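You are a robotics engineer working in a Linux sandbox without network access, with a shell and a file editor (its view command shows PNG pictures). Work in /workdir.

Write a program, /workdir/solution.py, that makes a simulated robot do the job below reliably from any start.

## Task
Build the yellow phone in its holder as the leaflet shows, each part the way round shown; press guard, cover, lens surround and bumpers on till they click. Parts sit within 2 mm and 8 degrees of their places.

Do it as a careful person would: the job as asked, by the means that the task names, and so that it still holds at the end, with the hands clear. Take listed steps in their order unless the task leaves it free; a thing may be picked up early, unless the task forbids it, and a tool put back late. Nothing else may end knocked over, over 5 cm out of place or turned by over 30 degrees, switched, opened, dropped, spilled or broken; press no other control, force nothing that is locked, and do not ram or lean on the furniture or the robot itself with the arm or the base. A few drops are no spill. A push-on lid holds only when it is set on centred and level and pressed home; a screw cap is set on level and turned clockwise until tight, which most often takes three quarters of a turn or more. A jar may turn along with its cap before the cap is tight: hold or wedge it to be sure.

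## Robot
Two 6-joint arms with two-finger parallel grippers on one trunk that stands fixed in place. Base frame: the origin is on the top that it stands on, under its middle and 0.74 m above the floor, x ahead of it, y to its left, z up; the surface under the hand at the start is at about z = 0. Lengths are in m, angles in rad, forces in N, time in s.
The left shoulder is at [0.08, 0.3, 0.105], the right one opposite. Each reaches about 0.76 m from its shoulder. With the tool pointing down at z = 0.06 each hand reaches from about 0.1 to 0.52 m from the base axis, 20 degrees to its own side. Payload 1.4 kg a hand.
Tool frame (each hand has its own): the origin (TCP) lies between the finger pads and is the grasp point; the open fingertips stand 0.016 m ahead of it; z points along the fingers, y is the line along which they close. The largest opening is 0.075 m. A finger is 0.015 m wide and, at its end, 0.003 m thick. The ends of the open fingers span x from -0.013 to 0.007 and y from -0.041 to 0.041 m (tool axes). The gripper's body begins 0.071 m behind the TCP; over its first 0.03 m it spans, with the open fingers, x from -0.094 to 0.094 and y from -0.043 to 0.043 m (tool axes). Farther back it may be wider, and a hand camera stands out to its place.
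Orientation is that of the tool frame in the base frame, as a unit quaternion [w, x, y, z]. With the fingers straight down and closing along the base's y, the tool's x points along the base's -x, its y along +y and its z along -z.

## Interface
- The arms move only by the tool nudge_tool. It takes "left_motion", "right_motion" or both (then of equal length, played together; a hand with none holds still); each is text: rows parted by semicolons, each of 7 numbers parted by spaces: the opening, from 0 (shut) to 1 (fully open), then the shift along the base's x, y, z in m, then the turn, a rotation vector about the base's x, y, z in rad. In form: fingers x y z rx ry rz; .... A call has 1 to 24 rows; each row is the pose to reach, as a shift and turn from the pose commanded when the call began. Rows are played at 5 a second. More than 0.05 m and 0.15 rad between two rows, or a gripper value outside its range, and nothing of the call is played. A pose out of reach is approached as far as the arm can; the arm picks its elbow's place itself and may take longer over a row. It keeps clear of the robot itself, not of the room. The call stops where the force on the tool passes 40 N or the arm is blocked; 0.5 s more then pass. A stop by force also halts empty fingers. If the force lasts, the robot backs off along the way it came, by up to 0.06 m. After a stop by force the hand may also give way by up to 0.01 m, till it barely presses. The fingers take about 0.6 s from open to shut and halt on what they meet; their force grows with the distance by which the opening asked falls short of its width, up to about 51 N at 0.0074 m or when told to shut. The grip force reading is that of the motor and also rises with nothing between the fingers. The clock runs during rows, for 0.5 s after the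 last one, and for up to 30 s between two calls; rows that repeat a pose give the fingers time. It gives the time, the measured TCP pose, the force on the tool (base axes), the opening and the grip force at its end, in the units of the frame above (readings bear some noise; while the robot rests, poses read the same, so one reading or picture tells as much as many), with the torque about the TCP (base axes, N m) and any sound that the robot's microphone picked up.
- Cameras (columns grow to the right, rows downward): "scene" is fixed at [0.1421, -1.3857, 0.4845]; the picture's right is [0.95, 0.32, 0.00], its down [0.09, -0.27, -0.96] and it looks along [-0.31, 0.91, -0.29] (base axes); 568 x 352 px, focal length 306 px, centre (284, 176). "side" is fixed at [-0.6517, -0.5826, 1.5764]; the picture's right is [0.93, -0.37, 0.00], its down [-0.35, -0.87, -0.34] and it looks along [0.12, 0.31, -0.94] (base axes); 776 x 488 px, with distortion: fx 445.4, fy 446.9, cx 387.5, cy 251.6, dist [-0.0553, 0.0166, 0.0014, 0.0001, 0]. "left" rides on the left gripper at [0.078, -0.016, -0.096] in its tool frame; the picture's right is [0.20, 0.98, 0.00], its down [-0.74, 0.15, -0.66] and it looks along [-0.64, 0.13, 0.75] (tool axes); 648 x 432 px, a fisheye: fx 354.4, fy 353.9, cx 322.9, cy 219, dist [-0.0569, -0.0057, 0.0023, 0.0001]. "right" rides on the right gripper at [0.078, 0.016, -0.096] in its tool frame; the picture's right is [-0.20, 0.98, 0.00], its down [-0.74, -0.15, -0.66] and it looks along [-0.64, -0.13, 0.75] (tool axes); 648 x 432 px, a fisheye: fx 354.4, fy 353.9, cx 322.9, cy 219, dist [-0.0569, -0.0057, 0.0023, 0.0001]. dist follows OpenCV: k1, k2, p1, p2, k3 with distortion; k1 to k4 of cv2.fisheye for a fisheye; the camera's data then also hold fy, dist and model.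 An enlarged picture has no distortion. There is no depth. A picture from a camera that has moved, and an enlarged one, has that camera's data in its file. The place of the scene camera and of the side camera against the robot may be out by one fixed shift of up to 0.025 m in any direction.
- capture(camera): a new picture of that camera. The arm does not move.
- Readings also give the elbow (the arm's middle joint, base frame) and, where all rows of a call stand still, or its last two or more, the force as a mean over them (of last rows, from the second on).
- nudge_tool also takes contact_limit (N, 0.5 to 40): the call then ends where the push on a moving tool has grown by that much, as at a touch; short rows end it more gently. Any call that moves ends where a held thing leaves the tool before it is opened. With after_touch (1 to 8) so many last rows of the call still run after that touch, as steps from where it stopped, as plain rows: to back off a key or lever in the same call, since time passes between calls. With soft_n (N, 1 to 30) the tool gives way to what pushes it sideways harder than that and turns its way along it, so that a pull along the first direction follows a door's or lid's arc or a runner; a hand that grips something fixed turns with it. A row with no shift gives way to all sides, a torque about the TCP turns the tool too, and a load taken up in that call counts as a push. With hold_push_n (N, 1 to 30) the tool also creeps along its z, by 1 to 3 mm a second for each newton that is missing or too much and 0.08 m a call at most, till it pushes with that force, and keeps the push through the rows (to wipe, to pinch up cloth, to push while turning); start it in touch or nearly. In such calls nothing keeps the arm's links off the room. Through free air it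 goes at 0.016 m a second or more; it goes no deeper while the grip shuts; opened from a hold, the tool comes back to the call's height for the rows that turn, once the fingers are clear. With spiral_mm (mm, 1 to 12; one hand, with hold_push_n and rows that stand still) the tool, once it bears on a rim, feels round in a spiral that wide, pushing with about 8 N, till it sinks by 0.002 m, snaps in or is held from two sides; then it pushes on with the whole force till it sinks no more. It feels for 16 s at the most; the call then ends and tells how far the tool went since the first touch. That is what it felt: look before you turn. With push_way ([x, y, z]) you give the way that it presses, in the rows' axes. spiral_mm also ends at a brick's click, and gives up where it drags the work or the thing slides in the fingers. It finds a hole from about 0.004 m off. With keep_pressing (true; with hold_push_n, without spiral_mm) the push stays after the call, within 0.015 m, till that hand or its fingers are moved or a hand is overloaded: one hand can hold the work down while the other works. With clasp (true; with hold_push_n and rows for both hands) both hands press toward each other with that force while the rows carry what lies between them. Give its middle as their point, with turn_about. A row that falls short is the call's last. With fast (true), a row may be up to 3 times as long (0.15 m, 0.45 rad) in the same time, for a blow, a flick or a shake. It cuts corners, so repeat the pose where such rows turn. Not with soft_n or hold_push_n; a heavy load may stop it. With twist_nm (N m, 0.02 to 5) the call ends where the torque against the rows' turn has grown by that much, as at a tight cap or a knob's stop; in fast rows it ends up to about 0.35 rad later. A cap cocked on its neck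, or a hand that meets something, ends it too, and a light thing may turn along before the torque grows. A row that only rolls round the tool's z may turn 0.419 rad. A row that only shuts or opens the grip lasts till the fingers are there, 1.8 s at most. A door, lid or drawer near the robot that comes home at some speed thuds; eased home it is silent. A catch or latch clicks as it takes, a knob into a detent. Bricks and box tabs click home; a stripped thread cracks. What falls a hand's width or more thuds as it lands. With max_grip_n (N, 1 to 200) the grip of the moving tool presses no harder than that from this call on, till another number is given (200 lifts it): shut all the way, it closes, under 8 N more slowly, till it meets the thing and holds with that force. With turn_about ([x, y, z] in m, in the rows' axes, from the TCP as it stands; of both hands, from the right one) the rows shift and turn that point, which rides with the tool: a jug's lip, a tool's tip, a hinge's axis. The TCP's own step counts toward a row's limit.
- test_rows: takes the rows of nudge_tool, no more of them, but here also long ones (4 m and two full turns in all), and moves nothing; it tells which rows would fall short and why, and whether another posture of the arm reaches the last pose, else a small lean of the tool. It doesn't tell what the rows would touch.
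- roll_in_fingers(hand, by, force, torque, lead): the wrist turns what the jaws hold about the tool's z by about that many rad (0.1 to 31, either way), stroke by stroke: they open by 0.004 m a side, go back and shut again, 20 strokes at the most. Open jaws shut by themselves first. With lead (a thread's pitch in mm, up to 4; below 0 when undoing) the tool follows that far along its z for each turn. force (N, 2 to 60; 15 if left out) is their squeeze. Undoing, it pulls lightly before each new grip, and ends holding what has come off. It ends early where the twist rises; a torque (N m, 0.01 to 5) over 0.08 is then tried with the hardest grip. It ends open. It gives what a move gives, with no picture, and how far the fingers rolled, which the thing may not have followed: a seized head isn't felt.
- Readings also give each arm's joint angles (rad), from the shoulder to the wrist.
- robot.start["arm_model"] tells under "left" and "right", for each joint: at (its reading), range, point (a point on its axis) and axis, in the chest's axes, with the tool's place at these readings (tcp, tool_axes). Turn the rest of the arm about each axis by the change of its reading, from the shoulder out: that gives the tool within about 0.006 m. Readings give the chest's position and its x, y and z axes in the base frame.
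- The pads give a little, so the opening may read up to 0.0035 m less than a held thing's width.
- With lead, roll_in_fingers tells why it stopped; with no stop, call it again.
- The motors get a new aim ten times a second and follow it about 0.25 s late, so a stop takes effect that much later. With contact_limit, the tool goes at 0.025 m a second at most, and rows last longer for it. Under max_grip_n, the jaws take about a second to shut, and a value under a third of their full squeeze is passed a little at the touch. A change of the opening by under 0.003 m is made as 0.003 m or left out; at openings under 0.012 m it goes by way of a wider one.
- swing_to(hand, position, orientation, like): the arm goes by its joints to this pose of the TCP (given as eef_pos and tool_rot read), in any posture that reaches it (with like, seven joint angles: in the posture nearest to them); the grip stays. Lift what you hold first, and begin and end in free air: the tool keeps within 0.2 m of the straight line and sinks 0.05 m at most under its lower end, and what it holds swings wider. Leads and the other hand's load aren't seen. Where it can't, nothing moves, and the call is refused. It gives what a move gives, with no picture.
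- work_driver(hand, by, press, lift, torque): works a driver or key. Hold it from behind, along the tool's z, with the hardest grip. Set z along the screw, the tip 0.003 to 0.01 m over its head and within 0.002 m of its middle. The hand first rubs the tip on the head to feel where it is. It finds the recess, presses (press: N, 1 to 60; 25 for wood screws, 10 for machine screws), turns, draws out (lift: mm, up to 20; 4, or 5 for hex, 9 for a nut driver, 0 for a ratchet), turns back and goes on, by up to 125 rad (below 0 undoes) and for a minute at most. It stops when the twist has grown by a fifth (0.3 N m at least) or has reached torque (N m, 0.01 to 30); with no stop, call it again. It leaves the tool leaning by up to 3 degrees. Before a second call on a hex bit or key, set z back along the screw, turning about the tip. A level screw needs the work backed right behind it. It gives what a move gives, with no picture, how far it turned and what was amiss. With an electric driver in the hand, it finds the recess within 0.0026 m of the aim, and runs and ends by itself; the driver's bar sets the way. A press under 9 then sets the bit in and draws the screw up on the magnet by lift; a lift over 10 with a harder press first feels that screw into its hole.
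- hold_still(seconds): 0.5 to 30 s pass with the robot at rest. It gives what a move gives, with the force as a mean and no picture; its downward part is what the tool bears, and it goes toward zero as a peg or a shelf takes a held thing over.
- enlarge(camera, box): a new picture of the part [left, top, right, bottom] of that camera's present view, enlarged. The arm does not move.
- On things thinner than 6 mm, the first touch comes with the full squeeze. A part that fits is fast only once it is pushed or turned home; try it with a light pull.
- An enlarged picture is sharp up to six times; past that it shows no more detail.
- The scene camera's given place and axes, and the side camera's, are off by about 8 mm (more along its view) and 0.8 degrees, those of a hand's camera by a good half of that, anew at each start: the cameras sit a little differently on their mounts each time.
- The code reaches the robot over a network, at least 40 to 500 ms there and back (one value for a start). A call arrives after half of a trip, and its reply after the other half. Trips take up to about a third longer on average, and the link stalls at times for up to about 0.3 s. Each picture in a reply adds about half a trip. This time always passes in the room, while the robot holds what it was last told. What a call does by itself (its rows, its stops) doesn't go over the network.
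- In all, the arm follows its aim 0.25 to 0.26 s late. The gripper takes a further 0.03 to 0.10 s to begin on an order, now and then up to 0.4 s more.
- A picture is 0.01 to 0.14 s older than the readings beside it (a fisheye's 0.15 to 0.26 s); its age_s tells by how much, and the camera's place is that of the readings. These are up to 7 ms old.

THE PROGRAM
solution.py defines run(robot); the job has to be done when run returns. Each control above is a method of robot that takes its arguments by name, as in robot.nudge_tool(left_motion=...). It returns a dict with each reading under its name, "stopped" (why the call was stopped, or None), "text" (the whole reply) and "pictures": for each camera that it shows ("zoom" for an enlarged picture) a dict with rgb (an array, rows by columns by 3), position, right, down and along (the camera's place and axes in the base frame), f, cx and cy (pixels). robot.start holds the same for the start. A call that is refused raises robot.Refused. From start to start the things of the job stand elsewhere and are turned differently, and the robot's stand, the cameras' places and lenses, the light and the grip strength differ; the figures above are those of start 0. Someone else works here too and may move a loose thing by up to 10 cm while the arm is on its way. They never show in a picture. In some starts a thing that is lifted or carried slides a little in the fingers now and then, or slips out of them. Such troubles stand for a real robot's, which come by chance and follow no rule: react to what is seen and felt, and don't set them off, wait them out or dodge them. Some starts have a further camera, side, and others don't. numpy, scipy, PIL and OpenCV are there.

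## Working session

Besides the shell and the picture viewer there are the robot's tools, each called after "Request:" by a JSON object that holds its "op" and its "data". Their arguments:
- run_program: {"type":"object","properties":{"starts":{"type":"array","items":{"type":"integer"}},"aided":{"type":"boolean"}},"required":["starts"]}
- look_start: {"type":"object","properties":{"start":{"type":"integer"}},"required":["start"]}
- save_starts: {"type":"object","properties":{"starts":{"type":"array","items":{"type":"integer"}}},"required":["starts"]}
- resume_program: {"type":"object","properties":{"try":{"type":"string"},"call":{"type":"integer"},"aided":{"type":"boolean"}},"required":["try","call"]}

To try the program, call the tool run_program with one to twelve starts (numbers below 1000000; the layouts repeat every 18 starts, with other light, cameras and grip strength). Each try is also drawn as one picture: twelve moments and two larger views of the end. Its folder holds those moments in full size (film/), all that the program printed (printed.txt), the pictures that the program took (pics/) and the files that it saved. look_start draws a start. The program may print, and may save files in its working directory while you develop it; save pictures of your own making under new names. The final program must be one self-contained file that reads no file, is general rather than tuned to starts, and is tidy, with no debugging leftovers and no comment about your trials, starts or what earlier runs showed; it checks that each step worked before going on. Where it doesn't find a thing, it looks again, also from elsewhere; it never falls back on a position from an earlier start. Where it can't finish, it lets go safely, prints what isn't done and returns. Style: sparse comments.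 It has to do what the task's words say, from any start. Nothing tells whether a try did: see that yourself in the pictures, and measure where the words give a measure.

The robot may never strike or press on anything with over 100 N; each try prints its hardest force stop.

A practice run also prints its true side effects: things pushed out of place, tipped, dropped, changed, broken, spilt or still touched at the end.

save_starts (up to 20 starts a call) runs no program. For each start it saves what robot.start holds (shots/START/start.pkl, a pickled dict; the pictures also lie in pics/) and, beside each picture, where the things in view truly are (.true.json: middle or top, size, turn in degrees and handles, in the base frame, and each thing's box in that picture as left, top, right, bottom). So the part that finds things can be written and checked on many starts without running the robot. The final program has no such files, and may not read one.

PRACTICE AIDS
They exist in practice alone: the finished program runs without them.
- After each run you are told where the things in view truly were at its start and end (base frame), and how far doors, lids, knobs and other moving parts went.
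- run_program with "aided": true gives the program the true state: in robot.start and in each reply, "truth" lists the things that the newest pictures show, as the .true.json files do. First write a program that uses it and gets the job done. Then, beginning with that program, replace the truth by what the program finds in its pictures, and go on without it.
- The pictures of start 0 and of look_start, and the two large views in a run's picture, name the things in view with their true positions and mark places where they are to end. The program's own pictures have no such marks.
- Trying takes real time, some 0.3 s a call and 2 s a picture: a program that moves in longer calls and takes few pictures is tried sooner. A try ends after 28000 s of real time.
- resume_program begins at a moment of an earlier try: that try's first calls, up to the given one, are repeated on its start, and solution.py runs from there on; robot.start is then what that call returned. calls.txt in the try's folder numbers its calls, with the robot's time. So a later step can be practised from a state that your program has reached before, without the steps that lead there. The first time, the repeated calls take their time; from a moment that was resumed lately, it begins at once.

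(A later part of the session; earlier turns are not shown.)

```bash
cd /workdir && ls && cat build.sh && wc -l src/*.py dev/common.py
```

```text
__pycache__
build.sh
dev
lib.py
pics
runs
shots
solution.py
src
start0
truth_all.txt
#!/bin/bash
# ./build.sh                -> final solution.py (lines tagged #DBG removed)
# ./build.sh dev/common.py  -> solution.py with tracing
cd /workdir; cat src/*.py | grep -v '#DBG' > lib.py
if [ $# -eq 0 ]; then cp lib.py solution.py; else cat src/*.py "$@" > solution.py; fi
python3 -m py_compile solution.py && wc -l solution.py
  104 src/a_geometry.py
  142 src/b_shapes.py
  117 src/c_view.py
   98 src/d_rig.py
  282 src/e_arm.py
   71 src/f_locate.py
   67 src/g_parts.py
  134 src/h_bench.py
  287 src/i_sight.py
  205 src/j_plan.py
  364 src/k_work.py
   42 dev/common.py
 1913 total
```

```bash
cd /workdir && cat src/k_work.py
```

```text
class Job:
    """Both arms and what they know of the bench."""

    TILES = [np.array([x, y, MAT_TOP]) for y in (0, 140, 280, -140, -280) for x in (155, 25, -105, -235)]

    def __init__(self, robot):
        self.bench = Bench()
        self.arms = [Arm(robot, side, self.bench.fixed) for side in ('left', 'right')]
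        self.refuted = []

    def go(self, arm, T, grip=None):
        """Rises, crosses over and comes down to T, with the other arm out of the way."""
        for other in self.arms:
            if other is not arm:
                park(other)
        step = gap(T, arm.tool)
        if norm(step[:2]) > 6 or norm(step[3:]) > 0.1:
            if arm.tool[2, 3] < CRUISE - 3:
                arm.rise(CRUISE - arm.tool[2, 3])
            arm.travel(shifted(T, max(CRUISE - T[2, 3], 0) * Z), grip, rest=0)
        if not arm.line(T, grip, pace=10, rest=1):
            arm.bar(T)

    def nearest(self, point):
        return sorted(self.arms, key=lambda arm: norm(point - apply(arm.base, arm.chain.points[0])) + 60 * arm.parked)

    def face(self, point, height, rolls):
        """Brings a hand to look at a point; gives its arm, or None."""
        for arm in self.nearest(point):
            for roll in rolls:
                T = facing(arm, point, height, roll)
                if T is not None:
                    try:
                        self.go(arm, T, OPEN)
                        return arm
                    except Trouble:
                        continue
        return None

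    def look(self, arm, point, radius, rough, *without):
        """An enlarged view round a point. What it shows of the phone or the mat corrects the hand's pose."""
        view = arm.look(point, radius)
        others = self.bench.solids(point, 2 * radius, *without)
        if arm.load:
            others += placed(arm.load.part.kind.shape.solids, arm.tool @ arm.load.hold)
        covered = any(part.seated and part.kind is COVER for part in self.bench.parts)
        doubt, reaches = ([3, 3, 2.5] + [0.5 * DEG] * 3, (7, 4, 2, 1, 0.5)) if rough else (
            [1, 1, 1] + [0.2 * DEG] * 3, (2, 1, 0.5))
        trust = (1, 0, 0) if OUTER.covers(point[None])[0] and radius < 100 else (1, 0.3, 0.6)
        fit = arm.fit_rig(view, doubt, reaches, trust, covered, others)
        trace('  rig %.2f' % fit.support, fit.count, gap(fit.T, arm.tool)[:3], gap(fit.T, arm.tool)[3:] / DEG, 'sd', np.sqrt(np.diag(fit.covariance))[:3])  #DBG
        arm.height_known = fit.count > 30 and fit.support > 0.4 and fit.covariance[2, 2] < 0.25
        if fit.count > 30 and fit.support > 0.4:
            if rough and fit.count > 80 and len(arm.sightings) < 30:
                arm.note_sighting(fit)
            arm.local = gap(fit.T, arm.true_pose(arm.q, arm.errors))
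        view.T = arm.camera
        return view

    def adopt(self, found):
        """Takes the best finds for the parts that are not yet known."""
        for part in by_worth(found):
            if self.bench.lacks(part.kind) and not any(overlap(part, other) for other in self.bench.parts) and not any(
                    other.kind is part.kind and overlap(part, other) for other in self.refuted):
                self.bench.add(part)
                trace('  adopt', describe(part))  #DBG

    def survey(self):
        """Finds the phone with both hands, then the leaflet and the parts."""
        for arm in self.arms:
            park(arm)
        views = []
        for arm, other, tiles in zip(self.arms, self.arms[::-1], (self.TILES[:12], self.TILES[12:])):
            park(other)
            settle_in(arm)
            for point in tiles + self.TILES[:4] * (arm is self.arms[1]):
                poses = [T for roll in (0, 1.3, -1.3) if (T := facing(arm, point, 150, roll)) is not None]
                if poses and not any(norm(point - seen) < 1 for _, seen, _ in views):
                    try:
                        self.go(arm, poses[0])
                    except Trouble:
                        continue
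                    views.append((arm, point, self.look(arm, point, 110, True)))
                    log('tile', arm, views[-1][2], P=point)  #DBG
        foot = find_leaflet([view for _, _, view in views])
        trace('leaflet', foot is not None and foot[:2, 3])  #DBG
        if foot is not None:
            self.bench.add_leaflet(foot)
        self.adopt([part for arm, point, view in views
                    for part in sift(Sight(view, arm, self.bench), KINDS, point, (340, 340))])

    def search(self, kind, near):
        """Looks for a part, first near a point and then ever farther from it."""
        found = []
        tiles = sorted(self.TILES + [point + (65, 70, 0) for point in self.TILES], key=lambda point: norm(point - near))
        for point in [np.r_[near[:2], MAT_TOP]] + tiles:
            rolls = np.roll((0, 1.3, -1.3), len(self.refuted))
            if arm := self.face(point, 150, rolls):
                sight = Sight(self.look(arm, point, 110, True), arm, self.bench)
                found += [part for part in sift(sight, [kind], point, (340, 340))
                          if not any(other.kind is kind and overlap(part, other) for other in self.refuted)]
                log('search', arm, sight.view, P=point, parts=found[-3:])  #DBG
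                if any(part.sure for part in found):
                    break
        self.adopt(by_worth(found)[:1] if any(part.sure for part in found) else found)

    def inspect(self, part):
        """Has a close look at a part, from more sides if in doubt. Gives it as it truly lies, or None."""
        kind, point = part.kind, part.middle
        self.bench.parts.remove(part)
        rivals = [other for other in KINDS if 0.6 < other.radius / kind.radius < 1.6 and (
            self.bench.lacks(other) or any(known.kind is other and not known.sure for known in self.bench.parts))]
        sights, guesses, best = [], [], None
        for rolls in ((0, 0.7, -0.7), (1.3, 1.8, 0.7), (-1.3, -1.8, -0.7)):
            if arm := self.face(point, 55, rolls):
                sights.append(Sight(self.look(arm, point, max(60, kind.radius + 20), True), arm, self.bench))
                guesses += sights[-1].examine(rivals, point, 4 + kind.radius / 8)[:6]
                best = next(iter(by_worth(agreed(sights, guesses) if sights[1:] else guesses)), None)
                trace('  inspect', describe(best))  #DBG
                log('inspect', arm, sights[-1].view, parts=[best])  #DBG
                if not best or best.flat and best.sure and best.support > (0.65 if best.T[2, 2] > 0 or sights[1:] else 0.8):
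                    break
        if best and best.support > 0.4 and best.share > 0:
            if not self.bench.lacks(best.kind):
                self.bench.parts.remove(min((known for known in self.bench.parts if known.kind is best.kind and not known.seated),
                                            key=lambda known: known.worth))
            self.bench.add(best)
            if best.kind is kind:
                return best
        self.refuted.append(part)
        return None

    def feel_ground(self, arm, T):
        """Learns the hand's height by touching what lies under the open fingers at T."""
        relief, tips = self.bench.relief(), hand_points(arm.opening - 0.6, arm.opening, 0)
        for depth in range(5, 14, 4):
            arm.line(shifted(T, (relief.lift(T, tips) - depth) * Z), pace=2, rest=1)
            if arm.read[2, 3] - arm.aim[2, 3] > 3:
                trace('  ground', relief.lift(arm.tool, tips))  #DBG
                arm.local[2] += relief.lift(arm.tool, tips)
                return

    def track(self, arm, move, rough):
        """Finds the part anew from the hand that is about to take it."""
        part = move.part
        sight = Sight(self.look(arm, part.middle, max(60, part.kind.radius + 15), rough, part), arm, self.bench, [part])
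        shift, spin = (3, 4) if rough else (1.5, 2)
        doubt = doubt_in(pose(), (shift, shift, 0.05), (0.1, 0.1, spin)) if part.flat else doubt_in(
            pose(), (shift, shift, 0.5), [spin] * 3)
        seen = sight.follow(part, 2 * shift, doubt)
        trace('  track', describe(seen), gap(seen.T, part.T)[:3], gap(seen.T, part.T)[3:] / DEG)  #DBG
        log('track', arm, sight.view, parts=[seen])  #DBG
        if seen.support < 0.35 or seen.share < -0.1 or seen.T[:3, 2] @ part.T[:3, 2] < 0.7:
            raise Trouble(f'the {part.kind.name} is not as it was')
        part.T = seen.T
        return part.T @ inv(move.hold)

    def pick(self, move):
        arm, part = move.arm, move.part
        tool = part.T @ inv(move.hold)
        up = unit(Z - tool[:3, 1] * tool[2, 1])
        self.go(arm, shifted(tool, 18 * up), move.opening)
        tool = self.track(arm, move, True)
        arm.settle(shifted(tool, (part.kind.size[2] + 5) * up), 1)
        tool = self.track(arm, move, False)
        if not arm.line(tool, pace=3):
            arm.bar(tool)
        if part.flat and not arm.height_known and part.bottom < 1:
            self.feel_ground(arm, tool)
        for _ in range(4):
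            arm.settle(tool)
            tool = self.track(arm, move, False)
            miss = gap(tool, arm.tool)[:3] @ tool[:3, :3]
            trace('  miss', miss)  #DBG
            if (abs(miss) < (1, 0.9, 0.45 if part.kind.chunky else 0.35)).all():
                break
        arm.fingers(0, max_grip_n=12 if part.kind is BUMPER else 200)
        arm.fingers(0)
        trace('  held', arm.opening, move.width)  #DBG
        if not move.least < arm.opening < move.width + 1.5:
            raise Trouble(f'the fingers did not get hold of the {part.kind.name}')
        # The pads have centred the part and squared it to themselves.
        hold = inv(arm.tool) @ part.T
        way = hold[:3, :3] @ move.hold[1, :3]
        hold = shifted(hold, spin=np.cross(way, Y) * (Z + X if part.kind.symmetry else X))
        move.hold = shifted(hold, -apply(hold, part.kind.body.z[1] / 2 * Z)[1] * Y)
        arm.load = move
        self.bench.parts.remove(part)
        arm.rise(8, pace=4)

    def in_hand(self, arm, move, view, prior, rough):
        """The hold as the view shows it."""
        part, tool = Part(move.part.kind, arm.tool @ move.hold), arm.tool
        sight = Sight(view, arm, self.bench)
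        if rough:
            seen = sight.follow(part, 4, doubt_in(tool, (1.5, 0.3, 1.5), (0.5, 6, 0.7)), tool[:3, 1])
            slide = gap(seen.T, part.T)
            if norm(slide[:3]) > 1.2 or norm(slide[3:]) > 3 * DEG:
                prior = inv(tool) @ seen.T
            trace('  slide', describe(seen), slide[:3], slide[3:] / DEG)  #DBG
            part = seen
        seen = sight.judge(part.kind, part.T, doubt_in(tool, (0.4, 0.25, 0.25), (0.3, 0.6, 0.6)), (1, 0.6, 0.4), tool @ prior)
        move.hold = inv(tool) @ seen.T
        trace('  in hand', describe(seen), gap(move.hold, prior)[:3], gap(move.hold, prior)[3:] / DEG)  #DBG
        log('in hand', arm, view, parts=[seen])  #DBG
        return prior

    def let_go(self, arm):
        """Opens just enough. Fingers that jam on something would lift it, so they try again higher up."""
        move, opening = arm.load, min(arm.load.width + 2.6, OPEN)
        for _ in range(4):
            move.part.T, arm.load = arm.tool @ move.hold, None
            arm.fingers(opening, max_grip_n=200)
            arm.fingers(opening)
            if arm.opening > opening - 0.8:
                break
            trace('  JAMMED', arm.opening, opening)  #DBG
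            arm.fingers(0)
            arm.rise(2, pace=1)
        self.bench.parts.append(move.part)
        arm.rise(14, pace=3)

    def stage(self, move):
        """Sets the held part down on the mat."""
        arm, relief = move.arm, self.bench.relief()
        self.go(arm, shifted(move.goal @ inv(move.hold), 10 * Z))
        view = self.look(arm, arm.tool[:3, 3], 65, True)
        self.in_hand(arm, move, view, move.hold, True)
        goal = move.goal if tilt_of(move.goal @ inv(move.hold)) > 139 * DEG else arm.tool @ move.hold
        tool = goal @ inv(move.hold)
        points = np.vstack([move.outline, hand_points(move.width, move.width + 3, 0)])
        tool = shifted(tool, relief.lift(tool, points) * Z)
        arm.settle(shifted(tool, 2 * Z), 1)
        arm.line(shifted(tool, -1.2 * Z), pace=1, rest=1)
        self.let_go(arm)

    def insert(self, move):
        """Lines the held part up over its place, and lowers it in or lets it drop the last bit."""
        arm, kind, goal = move.arm, move.part.kind, move.goal
        relief, prior, radius = self.bench.relief(), move.hold, view_radius(kind, goal)
        height = max(kind.mouth, move.drop(relief)) + 7
        self.go(arm, shifted(goal @ inv(move.hold), height * Z))
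        for k in range(6):
            view = self.look(arm, goal[:3, 3] + 5 * Z, radius, k == 0)
            prior = self.in_hand(arm, move, view, prior, k == 0)
            miss = gap(shifted(goal, height * Z), arm.tool @ move.hold)
            trace('  miss', miss[:3], miss[3:] / DEG)  #DBG
            if k and norm(miss[:2]) + abs(miss[5]) * kind.radius / 2 < 0.3 + 0.06 * k and abs(miss[2]) < 0.6:
                break
            drop = move.drop(relief)
            height = max(kind.mouth, drop) + 0.7
            arm.settle(shifted(goal @ inv(move.hold), height * Z), 0.35)
        trace('  drop', drop, 'mouth', kind.mouth)  #DBG
        if drop < kind.mouth - 0.5:
            tool = shifted(goal @ inv(move.hold), drop * Z)
            arm.circle(shifted(tool, -1.5 * Z), np.r_[0, 1, 2, 2.5, np.linspace(3, 0, 12)], 0.15)
            if drop > 0.5:
                arm.circle(shifted(tool, 0.3 * Z), np.linspace(2, 0, 8))
        self.let_go(arm)

    def seat(self, arm, part, goal):
        """Presses a part home, rubbing it about if it sits too high, and checks that it is in."""
        kind, point, radius = part.kind, goal[:3, 3] + 3 * Z, view_radius(part.kind, goal)
        sight = Sight(self.look(arm, point, radius, False, part), arm, self.bench, [part])
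        start = Part(kind, shifted(goal, kind.clicks * Z))
        seen = sight.follow(start, 3, doubt_in(goal, (1.5, 1.5, 0.7), (4, 4, 4)))
        off = gap(seen.T, goal)
        trace('  left', describe(seen), off[:3], off[3:] / DEG)  #DBG
        log('left', arm, sight.view, parts=[seen])  #DBG
        part.T = goal
        if seen.support < 0.3 or norm(off[:2]) > 4.5:
            raise Trouble(f'the {kind.name} is not at its place')
        top, opening = pressing_pose(arm, part, self.bench.relief(), self.bench.relief(part))
        if top is None:
            raise Trouble(f'no way to press the {kind.name}')
        self.go(arm, shifted(top, 9 * Z), opening)
        self.look(arm, point, radius, True)
        arm.settle(shifted(top, (3 + kind.clicks) * Z), 0.7)
        for rub in (0, 4, 6):
            if rub:
                arm.circle(shifted(top, -4 * Z), np.r_[1, 2, 3, [rub] * 6, np.linspace(rub, 0, 12)], 0)
            arm.line(shifted(top, -5 * Z), pace=2, rest=1)
            if kind.clicks:
                for depth in range(13, 56, 7):
                    if not arm.clicked:
                        arm.line(shifted(top, -depth * Z), pace=3, rest=1)
                arm.line(shifted(top, -4 * Z), pace=8, rest=1)
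            view = self.look(arm, point, radius, False)
            high = arm.tool[2, 3] - top[2, 3]
            trace('  pressed', rub, 'high %.2f' % high, gap(arm.tool, top)[:2], arm.clicked)  #DBG
            log('pressed', arm, view, parts=[part])  #DBG
            part.seated = arm.clicked if kind.clicks else abs(high) < 1.1
            if part.seated:
                break
        arm.rise(16, pace=5)
        if not part.seated:
            raise Trouble(f'the {kind.name} did not go home')

    def free_hands(self):
        """Sets down what a hand still holds, and lifts it clear."""
        for arm in self.arms:
            if arm.load:
                part = arm.load.part
                spot = min(free_spots([arm], part.kind, self.bench.relief()), key=lambda spot: norm(spot - arm.tool[:3, 3]))
                arm.load.goal = pose(spot + 5 * Z, (arm.tool @ arm.load.hold)[:3, :3])
                self.stage(arm.load)
            elif not arm.parked and arm.tool[2, 3] < CRUISE - 3:
                arm.fingers(max(arm.grip, min(arm.opening + 4, OPEN)) if arm.opening > 3 else arm.grip, max_grip_n=200)
                arm.rise(CRUISE - arm.tool[2, 3], pace=6)

    def install(self, kind, place):
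        near = place[:3, 3]
        for _ in range(14):
            try:
                self.free_hands()
                loose = [part for part in self.bench.parts if part.kind is kind and not part.seated]
                if not loose:
                    self.search(kind, near)
                    continue
                part = min(loose, key=lambda part: norm(part.middle - place[:3, 3]))
                near = part.middle
                if not (part := self.inspect(part)):
                    continue
                if not (move := Planner(self.arms, self.bench, part, place).plan(part)):
                    raise Trouble(f'no way to take the {kind.name}')
                trace('=====', kind.name, move.arm.side, 'final' if move.final else 'relay', 'cost %.1f' % move.cost, 'hold', move.hold[:3, 3], 'tilts', 180 - tilt_of(part.T @ inv(move.hold)) / DEG, 180 - tilt_of(move.goal @ inv(move.hold)) / DEG, move.width, move.opening, move.goal[:3, 3])  #DBG
                self.pick(move)
                move.arm.clicked = False
                if not move.final:
                    self.stage(move)
                    continue
                self.insert(move)
                self.seat(move.arm, part, move.goal)
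                return
            except Slipped as trouble:
                near = trouble.args[1]
                print(f'{kind.name}: {trouble.args[0]}')
                trace('!!!', trouble)  #DBG
            except Trouble as trouble:
                print(f'{kind.name}: {trouble}')
                trace('!!!', trouble)  #DBG
        raise Trouble(f'the {kind.name} is not in its place')


def view_radius(kind, goal):
    """Wide enough to show the part and the nearer end of the phone."""
    return max(45, kind.radius + 15, 92 - abs(goal[1, 3]))


def run(robot):
    job = Job(robot)
    steps = [(kind, place) for kind in KINDS for place in kind.places]
    try:
        job.survey()
        while steps:
            job.install(*steps[0])
            steps.pop(0)
    except (Trouble, robot.Refused) as trouble:
        print(f'Gave up: {trouble}. Not built in:', ', '.join(kind.name for kind, _ in steps))
    job.free_hands()
    for arm in job.arms:
        park(arm)
```

```bash
cd /workdir && cat src/a_geometry.py src/b_shapes.py src/c_view.py src/d_rig.py
```

```text
"""Builds the yellow phone. Lengths are in mm and poses are 4 x 4 matrices.

Work axes: the origin lies on the table under the phone's middle, y points to its camera end.
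Tool axes: the robot's, with the origin moved to the very end of the fingers.
"""
import cv2
import numpy as np
from scipy.optimize import least_squares
from scipy.spatial import ConvexHull
from scipy.spatial.transform import Rotation

X, Y, Z = np.eye(3)
DOWN = np.diag([-1.0, 1.0, -1.0])
DEG = np.pi / 180


class Trouble(Exception):
    """A step did not work out."""


class Slipped(Trouble):
    """What was held has left the fingers."""


def turn(v):
    """Rotation matrices of rotation vectors."""
    v = np.asarray(v, float)
    angle = np.linalg.norm(v, axis=-1)[..., None, None] + 1e-12
    k = np.cross(np.eye(3), v[..., None, :]) / angle
    return np.eye(3) + np.sin(angle) * k + (1 - np.cos(angle)) * k @ k


def rotvec(R):
    return Rotation.from_matrix(R).as_rotvec()


def pose(p=(0, 0, 0), R=np.eye(3)):
    p, R = np.asarray(p, float), np.asarray(R, float)
    T = np.zeros(np.broadcast_shapes(p.shape[:-1], R.shape[:-2]) + (4, 4))
    T[..., :3, :3], T[..., :3, 3], T[..., 3, 3] = R, p, 1
    return T


inv = np.linalg.inv


def apply(T, points):
    return np.asarray(points, float) @ T[:3, :3].T + T[:3, 3]


def shifted(T, shift=(0, 0, 0), spin=(0, 0, 0)):
    """T shifted, and turned about its own origin, in the outer axes."""
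    return pose(T[..., :3, 3] + shift, turn(spin) @ T[..., :3, :3])


def gap(A, B):
    """The shift and the turn that lead from B to A."""
    return np.concatenate([A[..., :3, 3] - B[..., :3, 3],
                           rotvec(A[..., :3, :3] @ np.swapaxes(B[..., :3, :3], -1, -2))], -1)


def norm(v):
    return np.linalg.norm(v, axis=-1)


def unit(v):
    return v / (norm(v)[..., None] + 1e-12)


def tilt_of(T):
    return np.arccos(np.clip(T[2, 2], -1, 1))


def solid(points):
    """The planes of the points' convex hull."""
    return np.unique(ConvexHull(points).equations.round(5), axis=0)


def box(x0, x1, y0, y1, z0, z1):
    return np.array([[-1, 0, 0, x0], [1, 0, 0, -x1], [0, -1, 0, y0], [0, 1, 0, -y1],
                     [0, 0, -1, z0], [0, 0, 1, -z1]], float)


def placed(solids, T):
    return [s @ inv(T) for s in solids]


def clearance(points, solids):
    """How far the points lie outside the solids; below 0 inside."""
    out = np.full(points.shape[:-1], 99.0)
    for s in solids:
        out = np.minimum(out, (points @ s[:, :3].T + s[:, 3]).max(-1))
    return out


def hidden(points, eye, solids, skin=0.0):
    """Which points have one of the solids between them and the eye."""
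    out = np.zeros(len(points), bool)
    ray = unit(eye - points)
    for s in solids:
        speed = ray @ s[:, :3].T + 1e-9
        t = -(points @ s[:, :3].T + s[:, 3] + skin) / speed
        out |= np.maximum(np.where(speed < 0, t, 0).max(1), 0) < np.where(speed > 0, t, 1e9).min(1)
    return out


class Block:
    """An upright block with rounded corners; a flat one is a mark on the block under it."""

    def __init__(self, size, z, colour, at=(0, 0), corner=0.0, bevel=0.0, hollow=False):
        self.half, self.z, self.at = np.array(size, float) / 2, z, np.array(at, float)
        self.corner, self.bevel = max(corner, bevel), bevel
        self.colour, self.hollow = colour, hollow

    def outline(self, step):
        """Points round the block, with their outward normals and the length each stands for."""
        rows = []
        core = self.half - self.corner
        for k in range(4):
            out = turn(Z * k * np.pi / 2)[:2, 0]
            along = np.array([-out[1], out[0]])
            depth, reach = abs(out) @ self.half, abs(along) @ core
            n = int(np.ceil(2 * reach / step - 1e-6))
            for t in (np.arange(n) + 0.5) / max(n, 1) * 2 - 1:
                rows.append([*(out * depth + along * reach * t), *out, 2 * reach / n])
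            n = int(np.ceil(self.corner * np.pi / 2 / min(step, 2.0))) if self.corner > 0.8 else 0
            for a in (k + (np.arange(n) + 0.5) / max(n, 1)) * np.pi / 2:
                d = np.array([np.cos(a), np.sin(a)])
                rows.append([*((out + along) * core + d * self.corner), *d, self.corner * np.pi / 2 / n])
        rows = np.array(rows)
        flat = np.zeros((len(rows), 1))
        return np.hstack([rows[:, :2] + self.at, flat]), np.hstack([rows[:, 2:4], flat]), rows[:, 4]

    def planes(self):
        a = np.arange(0, 360, 22.5 if self.corner > 2 else 45 if self.corner > 0.8 else 90) * DEG
        n = np.c_[np.cos(a), np.sin(a)]
        reach = abs(n) @ (self.half - self.corner) + self.corner + n @ self.at
        return np.vstack([np.c_[n, 0 * a, -reach], [0, 0, -1, self.z[0]], [0, 0, 1, -self.z[1]]])

    def hull(self):
        if self.corner > 0.8:
            ring = self.outline(2 * self.half.max())[0]
        else:
            ring = np.array([(*(self.at + self.half * (i, j)), 0) for i in (1, -1) for j in (1, -1)])
        return np.vstack([ring + Z * z for z in self.z])

    def covers(self, points):
        q = np.maximum(abs(points[:, :2] - self.at) - self.half + self.corner, 0)
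        return norm(q) <= self.corner + 1e-6


class Shape:
    """Edges, coloured surface points and solids of a thing made of blocks."""

    def __init__(self, blocks, step=1.0, patch=1.2, walls=None):
        self.blocks = blocks
        self.solids = walls or [b.planes() for b in blocks if b.z[1] > b.z[0] and not b.hollow]
        self.skin = 0.12 + 0.3 * max(b.bevel for b in blocks)
        self.edges = np.vstack([e for i in range(len(blocks)) for e in self.block_edges(i, step)])
        self.faces = np.vstack([f for i in range(len(blocks)) for f in self.block_faces(i, patch)])

    def block_edges(self, i, step):
        """Rows of: point, the normals of both faces, radius, kind, block."""
        b = self.blocks[i]
        P, N, _ = b.outline(step)
        N = -N if b.hollow else N
        up = np.tile(Z, (len(P), 1))

        def rows(points, n1, n2, radius, kind):
            return np.c_[points, n1, n2, np.tile([radius, kind, i], (len(points), 1))]

        if b.z[0] == b.z[1]:
            yield rows(P + Z * b.z[1], up, N, 0, FOOT)
            return
        yield rows(P - N * b.bevel + Z * (b.z[1] - b.bevel), up, N, b.bevel, RIDGE)
        if i == 0:
            yield rows(P - N * b.bevel + Z * (b.z[0] + b.bevel), -up, N, b.bevel, RIDGE)
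        else:
            yield rows(P + Z * b.z[0], N, up, 0, FOOT)
        heights = np.arange(b.z[0] + 1, b.z[1] - 0.7, step)[:, None]
        if len(heights) and not b.hollow:
            for sx, sy in ((1, 1), (1, -1), (-1, 1), (-1, -1)):
                axis = np.r_[b.at + (b.half - b.corner) * (sx, sy), 0] + heights * Z
                yield rows(axis, 0 * axis + sx * X, 0 * axis + sy * Y, b.corner, RIDGE)

    def block_faces(self, i, step):
        """Rows of: point, normal, area, colour."""
        b = self.blocks[i]
        if b.colour is None:
            yield np.zeros((0, 8))
            return

        def rows(points, normal, area):
            return np.c_[points, normal + 0 * points, area + 0 * points[:, 0], np.full(len(points), b.colour)]

        n = np.ceil(2 * b.half / step).astype(int)
        grid = (np.mgrid[:n[0], :n[1]].reshape(2, -1).T + 0.5) / n * 2 * b.half - b.half + b.at
        grid = np.c_[grid, np.zeros(len(grid))]
        grid = grid[b.covers(grid)]
        top = grid
        for later in self.blocks[i + 1:]:
            if later.hollow:
                grid = grid[~later.covers(grid)]
            if later.z[1] >= b.z[1] >= later.z[0]:
                top = top[~later.covers(top)]
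        yield rows(top + Z * b.z[1], Z, np.prod(2 * b.half / n))
        if i == 0:
            yield rows(grid + Z * b.z[0], -Z, np.prod(2 * b.half / n))
        height = b.z[1] - b.z[0]
        P, N, length = b.outline(step)
        for k in range(levels := int(np.ceil(height / step))):
            yield rows(P + Z * (b.z[0] + height * (k + 0.5) / levels), N, length * height / levels)

    def visible_edges(self, T, eye, others=()):
        """Points, tangents, a direction out of the thing, whether on its silhouette, and rows."""
        eye_here = apply(inv(T), eye)
        E = self.edges
        P, n1, n2, radius = E[:, :3], E[:, 3:6], E[:, 6:9], E[:, 9:10]
        ray = unit(eye_here - P)
        f1, f2 = (ray * n1).sum(1), (ray * n2).sum(1)
        tangent = np.cross(n1, n2)
        ridge = E[:, 10] == RIDGE
        rim = ridge & (f1 * f2 < 0)
        crease = ridge & (np.minimum(f1, f2) > 0.12) & (radius[:, 0] < 0.9)
        out = unit(np.cross(tangent, ray))
        out *= np.sign((out * np.where(rim[:, None], n1 + n2, n2 - n1 * ridge[:, None])).sum(1))[:, None]
        out[~ridge] *= np.sign((out * (n2 * (n1[:, 2:] > 0.5) + n1 * (n1[:, 2:] < 0.5))).sum(1))[~ridge, None]
        P = P + radius * np.where(rim[:, None], out, unit(n1 + n2))
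        rows = np.flatnonzero(rim | crease | (~ridge & (f1 > 0.1)))
        rows = rows[~hidden(P[rows], eye_here, self.solids, self.skin)]
        rows = rows[~hidden(apply(T, P[rows]), eye, others)]
        R = T[:3, :3].T
        return apply(T, P[rows]), tangent[rows] @ R, out[rows] @ R, rim[rows], rows

    def visible_faces(self, T, eye, others=()):
        """Points, the area that each shows, its colour and how far it faces up."""
        eye_here = apply(inv(T), eye)
        F = self.faces
        facing = (unit(eye_here - F[:, :3]) * F[:, 3:6]).sum(1)
        rows = np.flatnonzero(facing > 0.05)
        rows = rows[~hidden(F[rows, :3], eye_here, self.solids, 0.12)]
        rows = rows[~hidden(apply(T, F[rows, :3]), eye, others)]
        return apply(T, F[rows, :3]), F[rows, 6] * facing[rows], F[rows, 7].astype(int), F[rows, 3:6] @ T[2, :3]


RIDGE, FOOT = 0, 1


class View:
    """A picture with its camera's pose in the work axes."""

    def __init__(self, picture, T):
        self.rgb, self.T = picture.get('rgb'), T
        self.f = np.array([picture['f'], picture.get('fy', picture['f'])])
        self.centre = np.array([picture['cx'], picture['cy']]) - 0.5
        self.dist = picture.get('dist')
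        self.blurred = {}

    @property
    def eye(self):
        return self.T[:3, 3]

    def project(self, points):
        v = (points - self.eye) @ self.T[:3, :3]
        if self.dist is None:
            return v[..., :2] / np.maximum(v[..., 2:], 1e-3) * self.f + self.centre
        r = norm(v[..., :2]) + 1e-9
        a = np.arctan2(r, v[..., 2])
        a = a * np.polyval([*self.dist[::-1], 1], np.minimum(a * a, 2))
        return v[..., :2] * (a / r)[..., None] * self.f + self.centre

    def inside(self, uv, margin=2):
        return ((uv >= margin) & (uv < np.array(self.rgb.shape[1::-1]) - 1 - margin)).all(-1)

    def sees(self, points):
        return self.inside(self.project(points)) & (unit(points - self.eye) @ self.T[:3, 2] > 0.62)

    def pixels_per_mm(self, point):
        across = unit(np.cross(point - self.eye, self.T[:3, 1]))
        return norm(self.project(point + across) - self.project(point))

    def smooth(self, sigma):
        sigma = max(round(2 * sigma) / 2, 0.7)
        if sigma not in self.blurred:
            self.blurred[sigma] = cv2.GaussianBlur(self.rgb.astype(np.float32), (0, 0), sigma)
        return self.blurred[sigma]

    def from_above(self, middle, size, mm):
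        """The picture laid on a level plane; gives colours, the cells' points and which are seen."""
        axes = [np.arange(-s / 2, s / 2 + 1e-6, mm) for s in size]
        points = np.stack(np.meshgrid(*axes, [0], indexing='ij'), -1)[:, :, 0] + middle
        image = self.smooth(0.4 * mm * self.pixels_per_mm(np.asarray(middle, float)))
        return sample(image, self.project(points)), points, self.sees(points)


def sample(image, uv):
    """Interpolated image values at a table of pixel positions."""
    return cv2.remap(image, np.ascontiguousarray(uv, np.float32), None, cv2.INTER_LINEAR,
                     borderMode=cv2.BORDER_REPLICATE)


def yellowness(rgb):
    return (rgb[..., 0] + rgb[..., 1]) / 2 - rgb[..., 2] - 2 * np.maximum(0, rgb[..., 0] - 1.6 * rgb[..., 1])


def find_edges(view, points, tangents, outward, reach, contrast, grain=0.0):
    """For each model point the best step in the picture across its edge, within reach (mm)."""
    uv = view.project(points)
    along = unit(view.project(points + 0.1 * tangents) - uv)
    normal = along[:, ::-1] * (1, -1)
    normal *= np.sign(((view.project(points + 0.1 * outward) - uv) * normal).sum(1))[:, None]
    scale = view.pixels_per_mm(points.mean(0))
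    span = max(reach * scale, 1.5)
    step = max(0.5, span / 12, grain * scale)
    s = np.arange(-round(span / step) - 4, round(span / step) + 5) * step
    line = uv[:, None] + normal[:, None] * s[:, None]
    image = view.smooth(1.3 * step)
    stride = along[:, None] * max(1.2, (0.2 + 3 * grain) * scale)
    profile = sum(sample(image, line + k * stride) for k in (-1, 0, 1)) / 3
    strength = contrast(profile[:, :-6], profile[:, 3:-3], profile[:, 6:])
    s = s[3:-3]
    peak = np.zeros_like(strength)
    inner = strength[:, 1:-1]
    peak[:, 1:-1] = np.maximum(inner, 0) * ((inner >= strength[:, 2:]) & (inner >= strength[:, :-2]))
    best = np.clip((np.sqrt(peak) * (1 - 0.5 * (s / s[-1]) ** 2)).argmax(1), 1, len(s) - 2)
    i = np.arange(len(uv))
    a, b, c = strength[i, best - 1], strength[i, best], strength[i, best + 1]
    offset = s[best] + step * np.clip(0.5 * (a - c) / np.minimum(a - 2 * b + c, -1e-3), -0.5, 0.5)
    seen = view.inside(line[:, 0]) & view.inside(line[:, -1])
    return uv + normal * offset[:, None], normal, peak[i, best] * seen, seen, scale


class Fit:
    """A pose refined on picture edges, with its information matrix and the share of edges met."""

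    def __init__(self, view, edges, T, doubt, reaches, prior=None, grain=0.0):
        prior = T if prior is None else prior
        stiffness = np.diag(np.asarray(doubt, float) ** -2) if np.ndim(doubt) == 1 else inv(doubt)
        self.T, self.support, self.count, self.information = T, 0.0, 0, np.zeros((6, 6))
        for reach in reaches:
            points, tangents, outward, trust, contrast = edges(self.T)
            if len(points) < 8:
                break
            found, normal, strength, seen, scale = find_edges(view, points, tangents, outward, reach, contrast, grain)
            body = apply(inv(self.T), points)
            weight = trust * np.clip((strength - 5) / 20, 0, 1)
            sigma = max(reach / 4, 0.35 / scale, 0.05)
            for _ in range(4):
                points = apply(self.T, body)
                uv = view.project(points)
                miss = ((found - uv) * normal).sum(1) / scale
                slope = np.stack([((view.project(points + 0.01 * e) - uv) * normal).sum(1)
                                  for e in np.eye(3)], 1) / (0.01 * scale)
                J = np.hstack([slope, np.cross(points - self.T[:3, 3], slope)])
                w = weight / (1 + (miss / (1.5 * sigma)) ** 2) ** 2 / (3 * sigma) ** 2
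                self.information = J.T * w @ J
                move = np.linalg.solve(self.information + stiffness,
                                       J.T @ (w * miss) + stiffness @ gap(prior, self.T))
                self.T = shifted(self.T, move[:3], move[3:])
            met = (strength > 9) & (abs(miss) < max(0.2, 0.8 / scale))
            self.count = int(met.sum())
            self.support = (trust * met).sum() / max((trust * seen).sum(), 1)
        self.covariance = inv(self.information + stiffness)


MAT_TOP, FLOOR, PARTITION, LEDGE, RIM = 9.0, 13.3, 17.2, 21.7, 23.5
MAT = Block((320, 500), (0, MAT_TOP), None, at=(10, 0), corner=10)
OUTER = Block((66, 140), (MAT_TOP, RIM), None, corner=8.1)
INNER = Block((60.06, 134.72), (LEDGE, RIM), None, corner=5.67)
BAY = Block((56.4, 130.4), (PARTITION, LEDGE), None)
HOLDER = [Block((94, 76), (MAT_TOP, 20), None), Block((46, 168), (MAT_TOP, 20), None)]
WALLS = [box(*sorted((x * s, 33 * s)), -66, 66, 0, z) for s in (1, -1) for x, z in ((28.2, LEDGE), (30, RIM))] + [
    box(-29, 29, *sorted((y * s, 70 * s)), 0, z) for s in (1, -1) for y, z in ((65.2, LEDGE), (67.4, RIM))]
STAND, LEAFLET_FOOT, LEAFLET_LEAN = 16.0, 6.5, 0.72
# A finger's sections: height above its end, front, back and thickness.
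FINGER = np.array([(0, 5.6, -5.6, 2.8), (0.85, 5.6, -5.6, 2.82), (21.85, 5.6, -24, 6.75), (76, 26, -42, 30)])
PALM = np.array([(x, y, -up) for x in np.linspace(-94, 94, 9) for y in (-43, 0, 43) for up in (84, 117)])


def rim_edges(eye, covered):
    """Points of the yellow rim's outline, with their normals."""
    P, N, _ = OUTER.outline(1.5)
    far = ((eye - P) * N).sum(1) < 0
    Q, M, _ = INNER.outline(1.5)
    wall_shows = (((eye - Q) * M).sum(1) < 0) & (not covered)
    return np.vstack([np.c_[P + Z * RIM, N][far], np.c_[Q + Z * np.where(wall_shows, LEDGE, RIM)[:, None], -M]])


def mat_edges(eye):
    P, N, _ = MAT.outline(5.0)
    near = ((eye - P) * N).sum(1) > 0
    return np.c_[P + Z * (MAT_TOP - 0.8 * near)[:, None], N][abs(N).max(1) > 0.999]


def grid_lines():
    """Points of the lines printed on the mat, with their normals."""
    rows = []
    for across, along, i in ((X, Y, 0), (Y, X, 1)):
        spans = MAT.half - 20
        for line in np.arange(-spans[i], spans[i] + 1, 20):
            for t in np.arange(-spans[1 - i] + 2.5, spans[1 - i], 5):
                rows.append([*(across * line + along * t + (*MAT.at, MAT_TOP)), *across])
    rows = np.array(rows)
    return rows[~Block((100, 170), (0, 0), None).covers(rows)]


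GRID = grid_lines()


def rig_contrast(kind):
    """How clearly a picture shows the rim (kind 0), the mat's edge (1) or a grid line (2)."""
    def contrast(inner, middle, outer):
        step = inner - outer
        sides = np.minimum(inner[..., 1], outer[..., 1])
        on_mat = middle[..., 2] > 1.3 * middle[..., 0]
        line = 900 * (sides - middle[..., 1]) / (sides + 20) * on_mat * (norm(step) < 15)
        return np.choose(kind[:, None], [yellowness(inner) - yellowness(outer), step[..., 2] - step[..., 0], line])
    return contrast


def finger_section(up):
    return [np.interp(up, FINGER[:, 0], column) for column in FINGER.T[1:]]


def finger_edges(opening):
    """The fingers' outline as their own camera sees it, in the tool's axes."""
    rows = []
    for s in (1, -1):
        def corner(rear, outer, up):
            up += FINGER[1, 0]
            front, back, thick = finger_section(up)
            return np.array([back if rear else front - 0.015 * up, s * (opening / 2 + outer * thick), -up])
        for a, b, out, n in ((corner(0, 1, 1.5), corner(0, 1, 17), s * Y, 16),
                             (corner(1, 0, 2), corner(1, 0, 18), -s * Y, 16),
                             (corner(1, 0, 0) + X, corner(0, 0, 0) - X, -s * Y, 10),
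                             (corner(0, 0.45, 0), corner(0, 0.8, 0), Z, 5)):
            rows += [np.r_[p, unit(b - a), out] for p in np.linspace(a, b, n)]
    return np.hsplit(np.array(rows), 3)


def finger_hulls(opening, margin):
    """The corners of the fingers' lower and upper halves, in the tool's axes."""
    corners = [[(x, opening / 2 + y, margin - up) for x in (front + margin, back - margin) for y in (-margin, thick + margin)]
               for up, front, back, thick in FINGER[1:]]
    return [np.array(corners[i] + corners[i + 1]) * (1, side, 1) for i in (0, 1) for side in (1, -1)]


def finger_solids(opening, margin=0.0):
    return [solid(points) for points in finger_hulls(opening, margin)] + [box(-20, 30, -70, 70, -140, -72)]


def hand_points(width, opening, margin):
    """Points round the room that the hand takes while it opens from one width to another."""
    rows = []
    for up in (0, 1, 2, 3.5, 5.5, 8, 12, 17, 24, 36, 55, 75):
        front, back, thick = finger_section(up)
        xs = np.linspace(back - margin, front + margin, 8 if up < 1 else 5)
        ys = np.linspace(width / 2 + 0.3, opening / 2 + thick + margin, 4 if up < 1 else 3)
        rows += [(x, side * y, -up) for x in xs for y in ys for side in (1, -1)
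                 if up < 1 or x in xs[[0, -1]] or y == ys[-1]]
    return np.vstack([rows, PALM])
```

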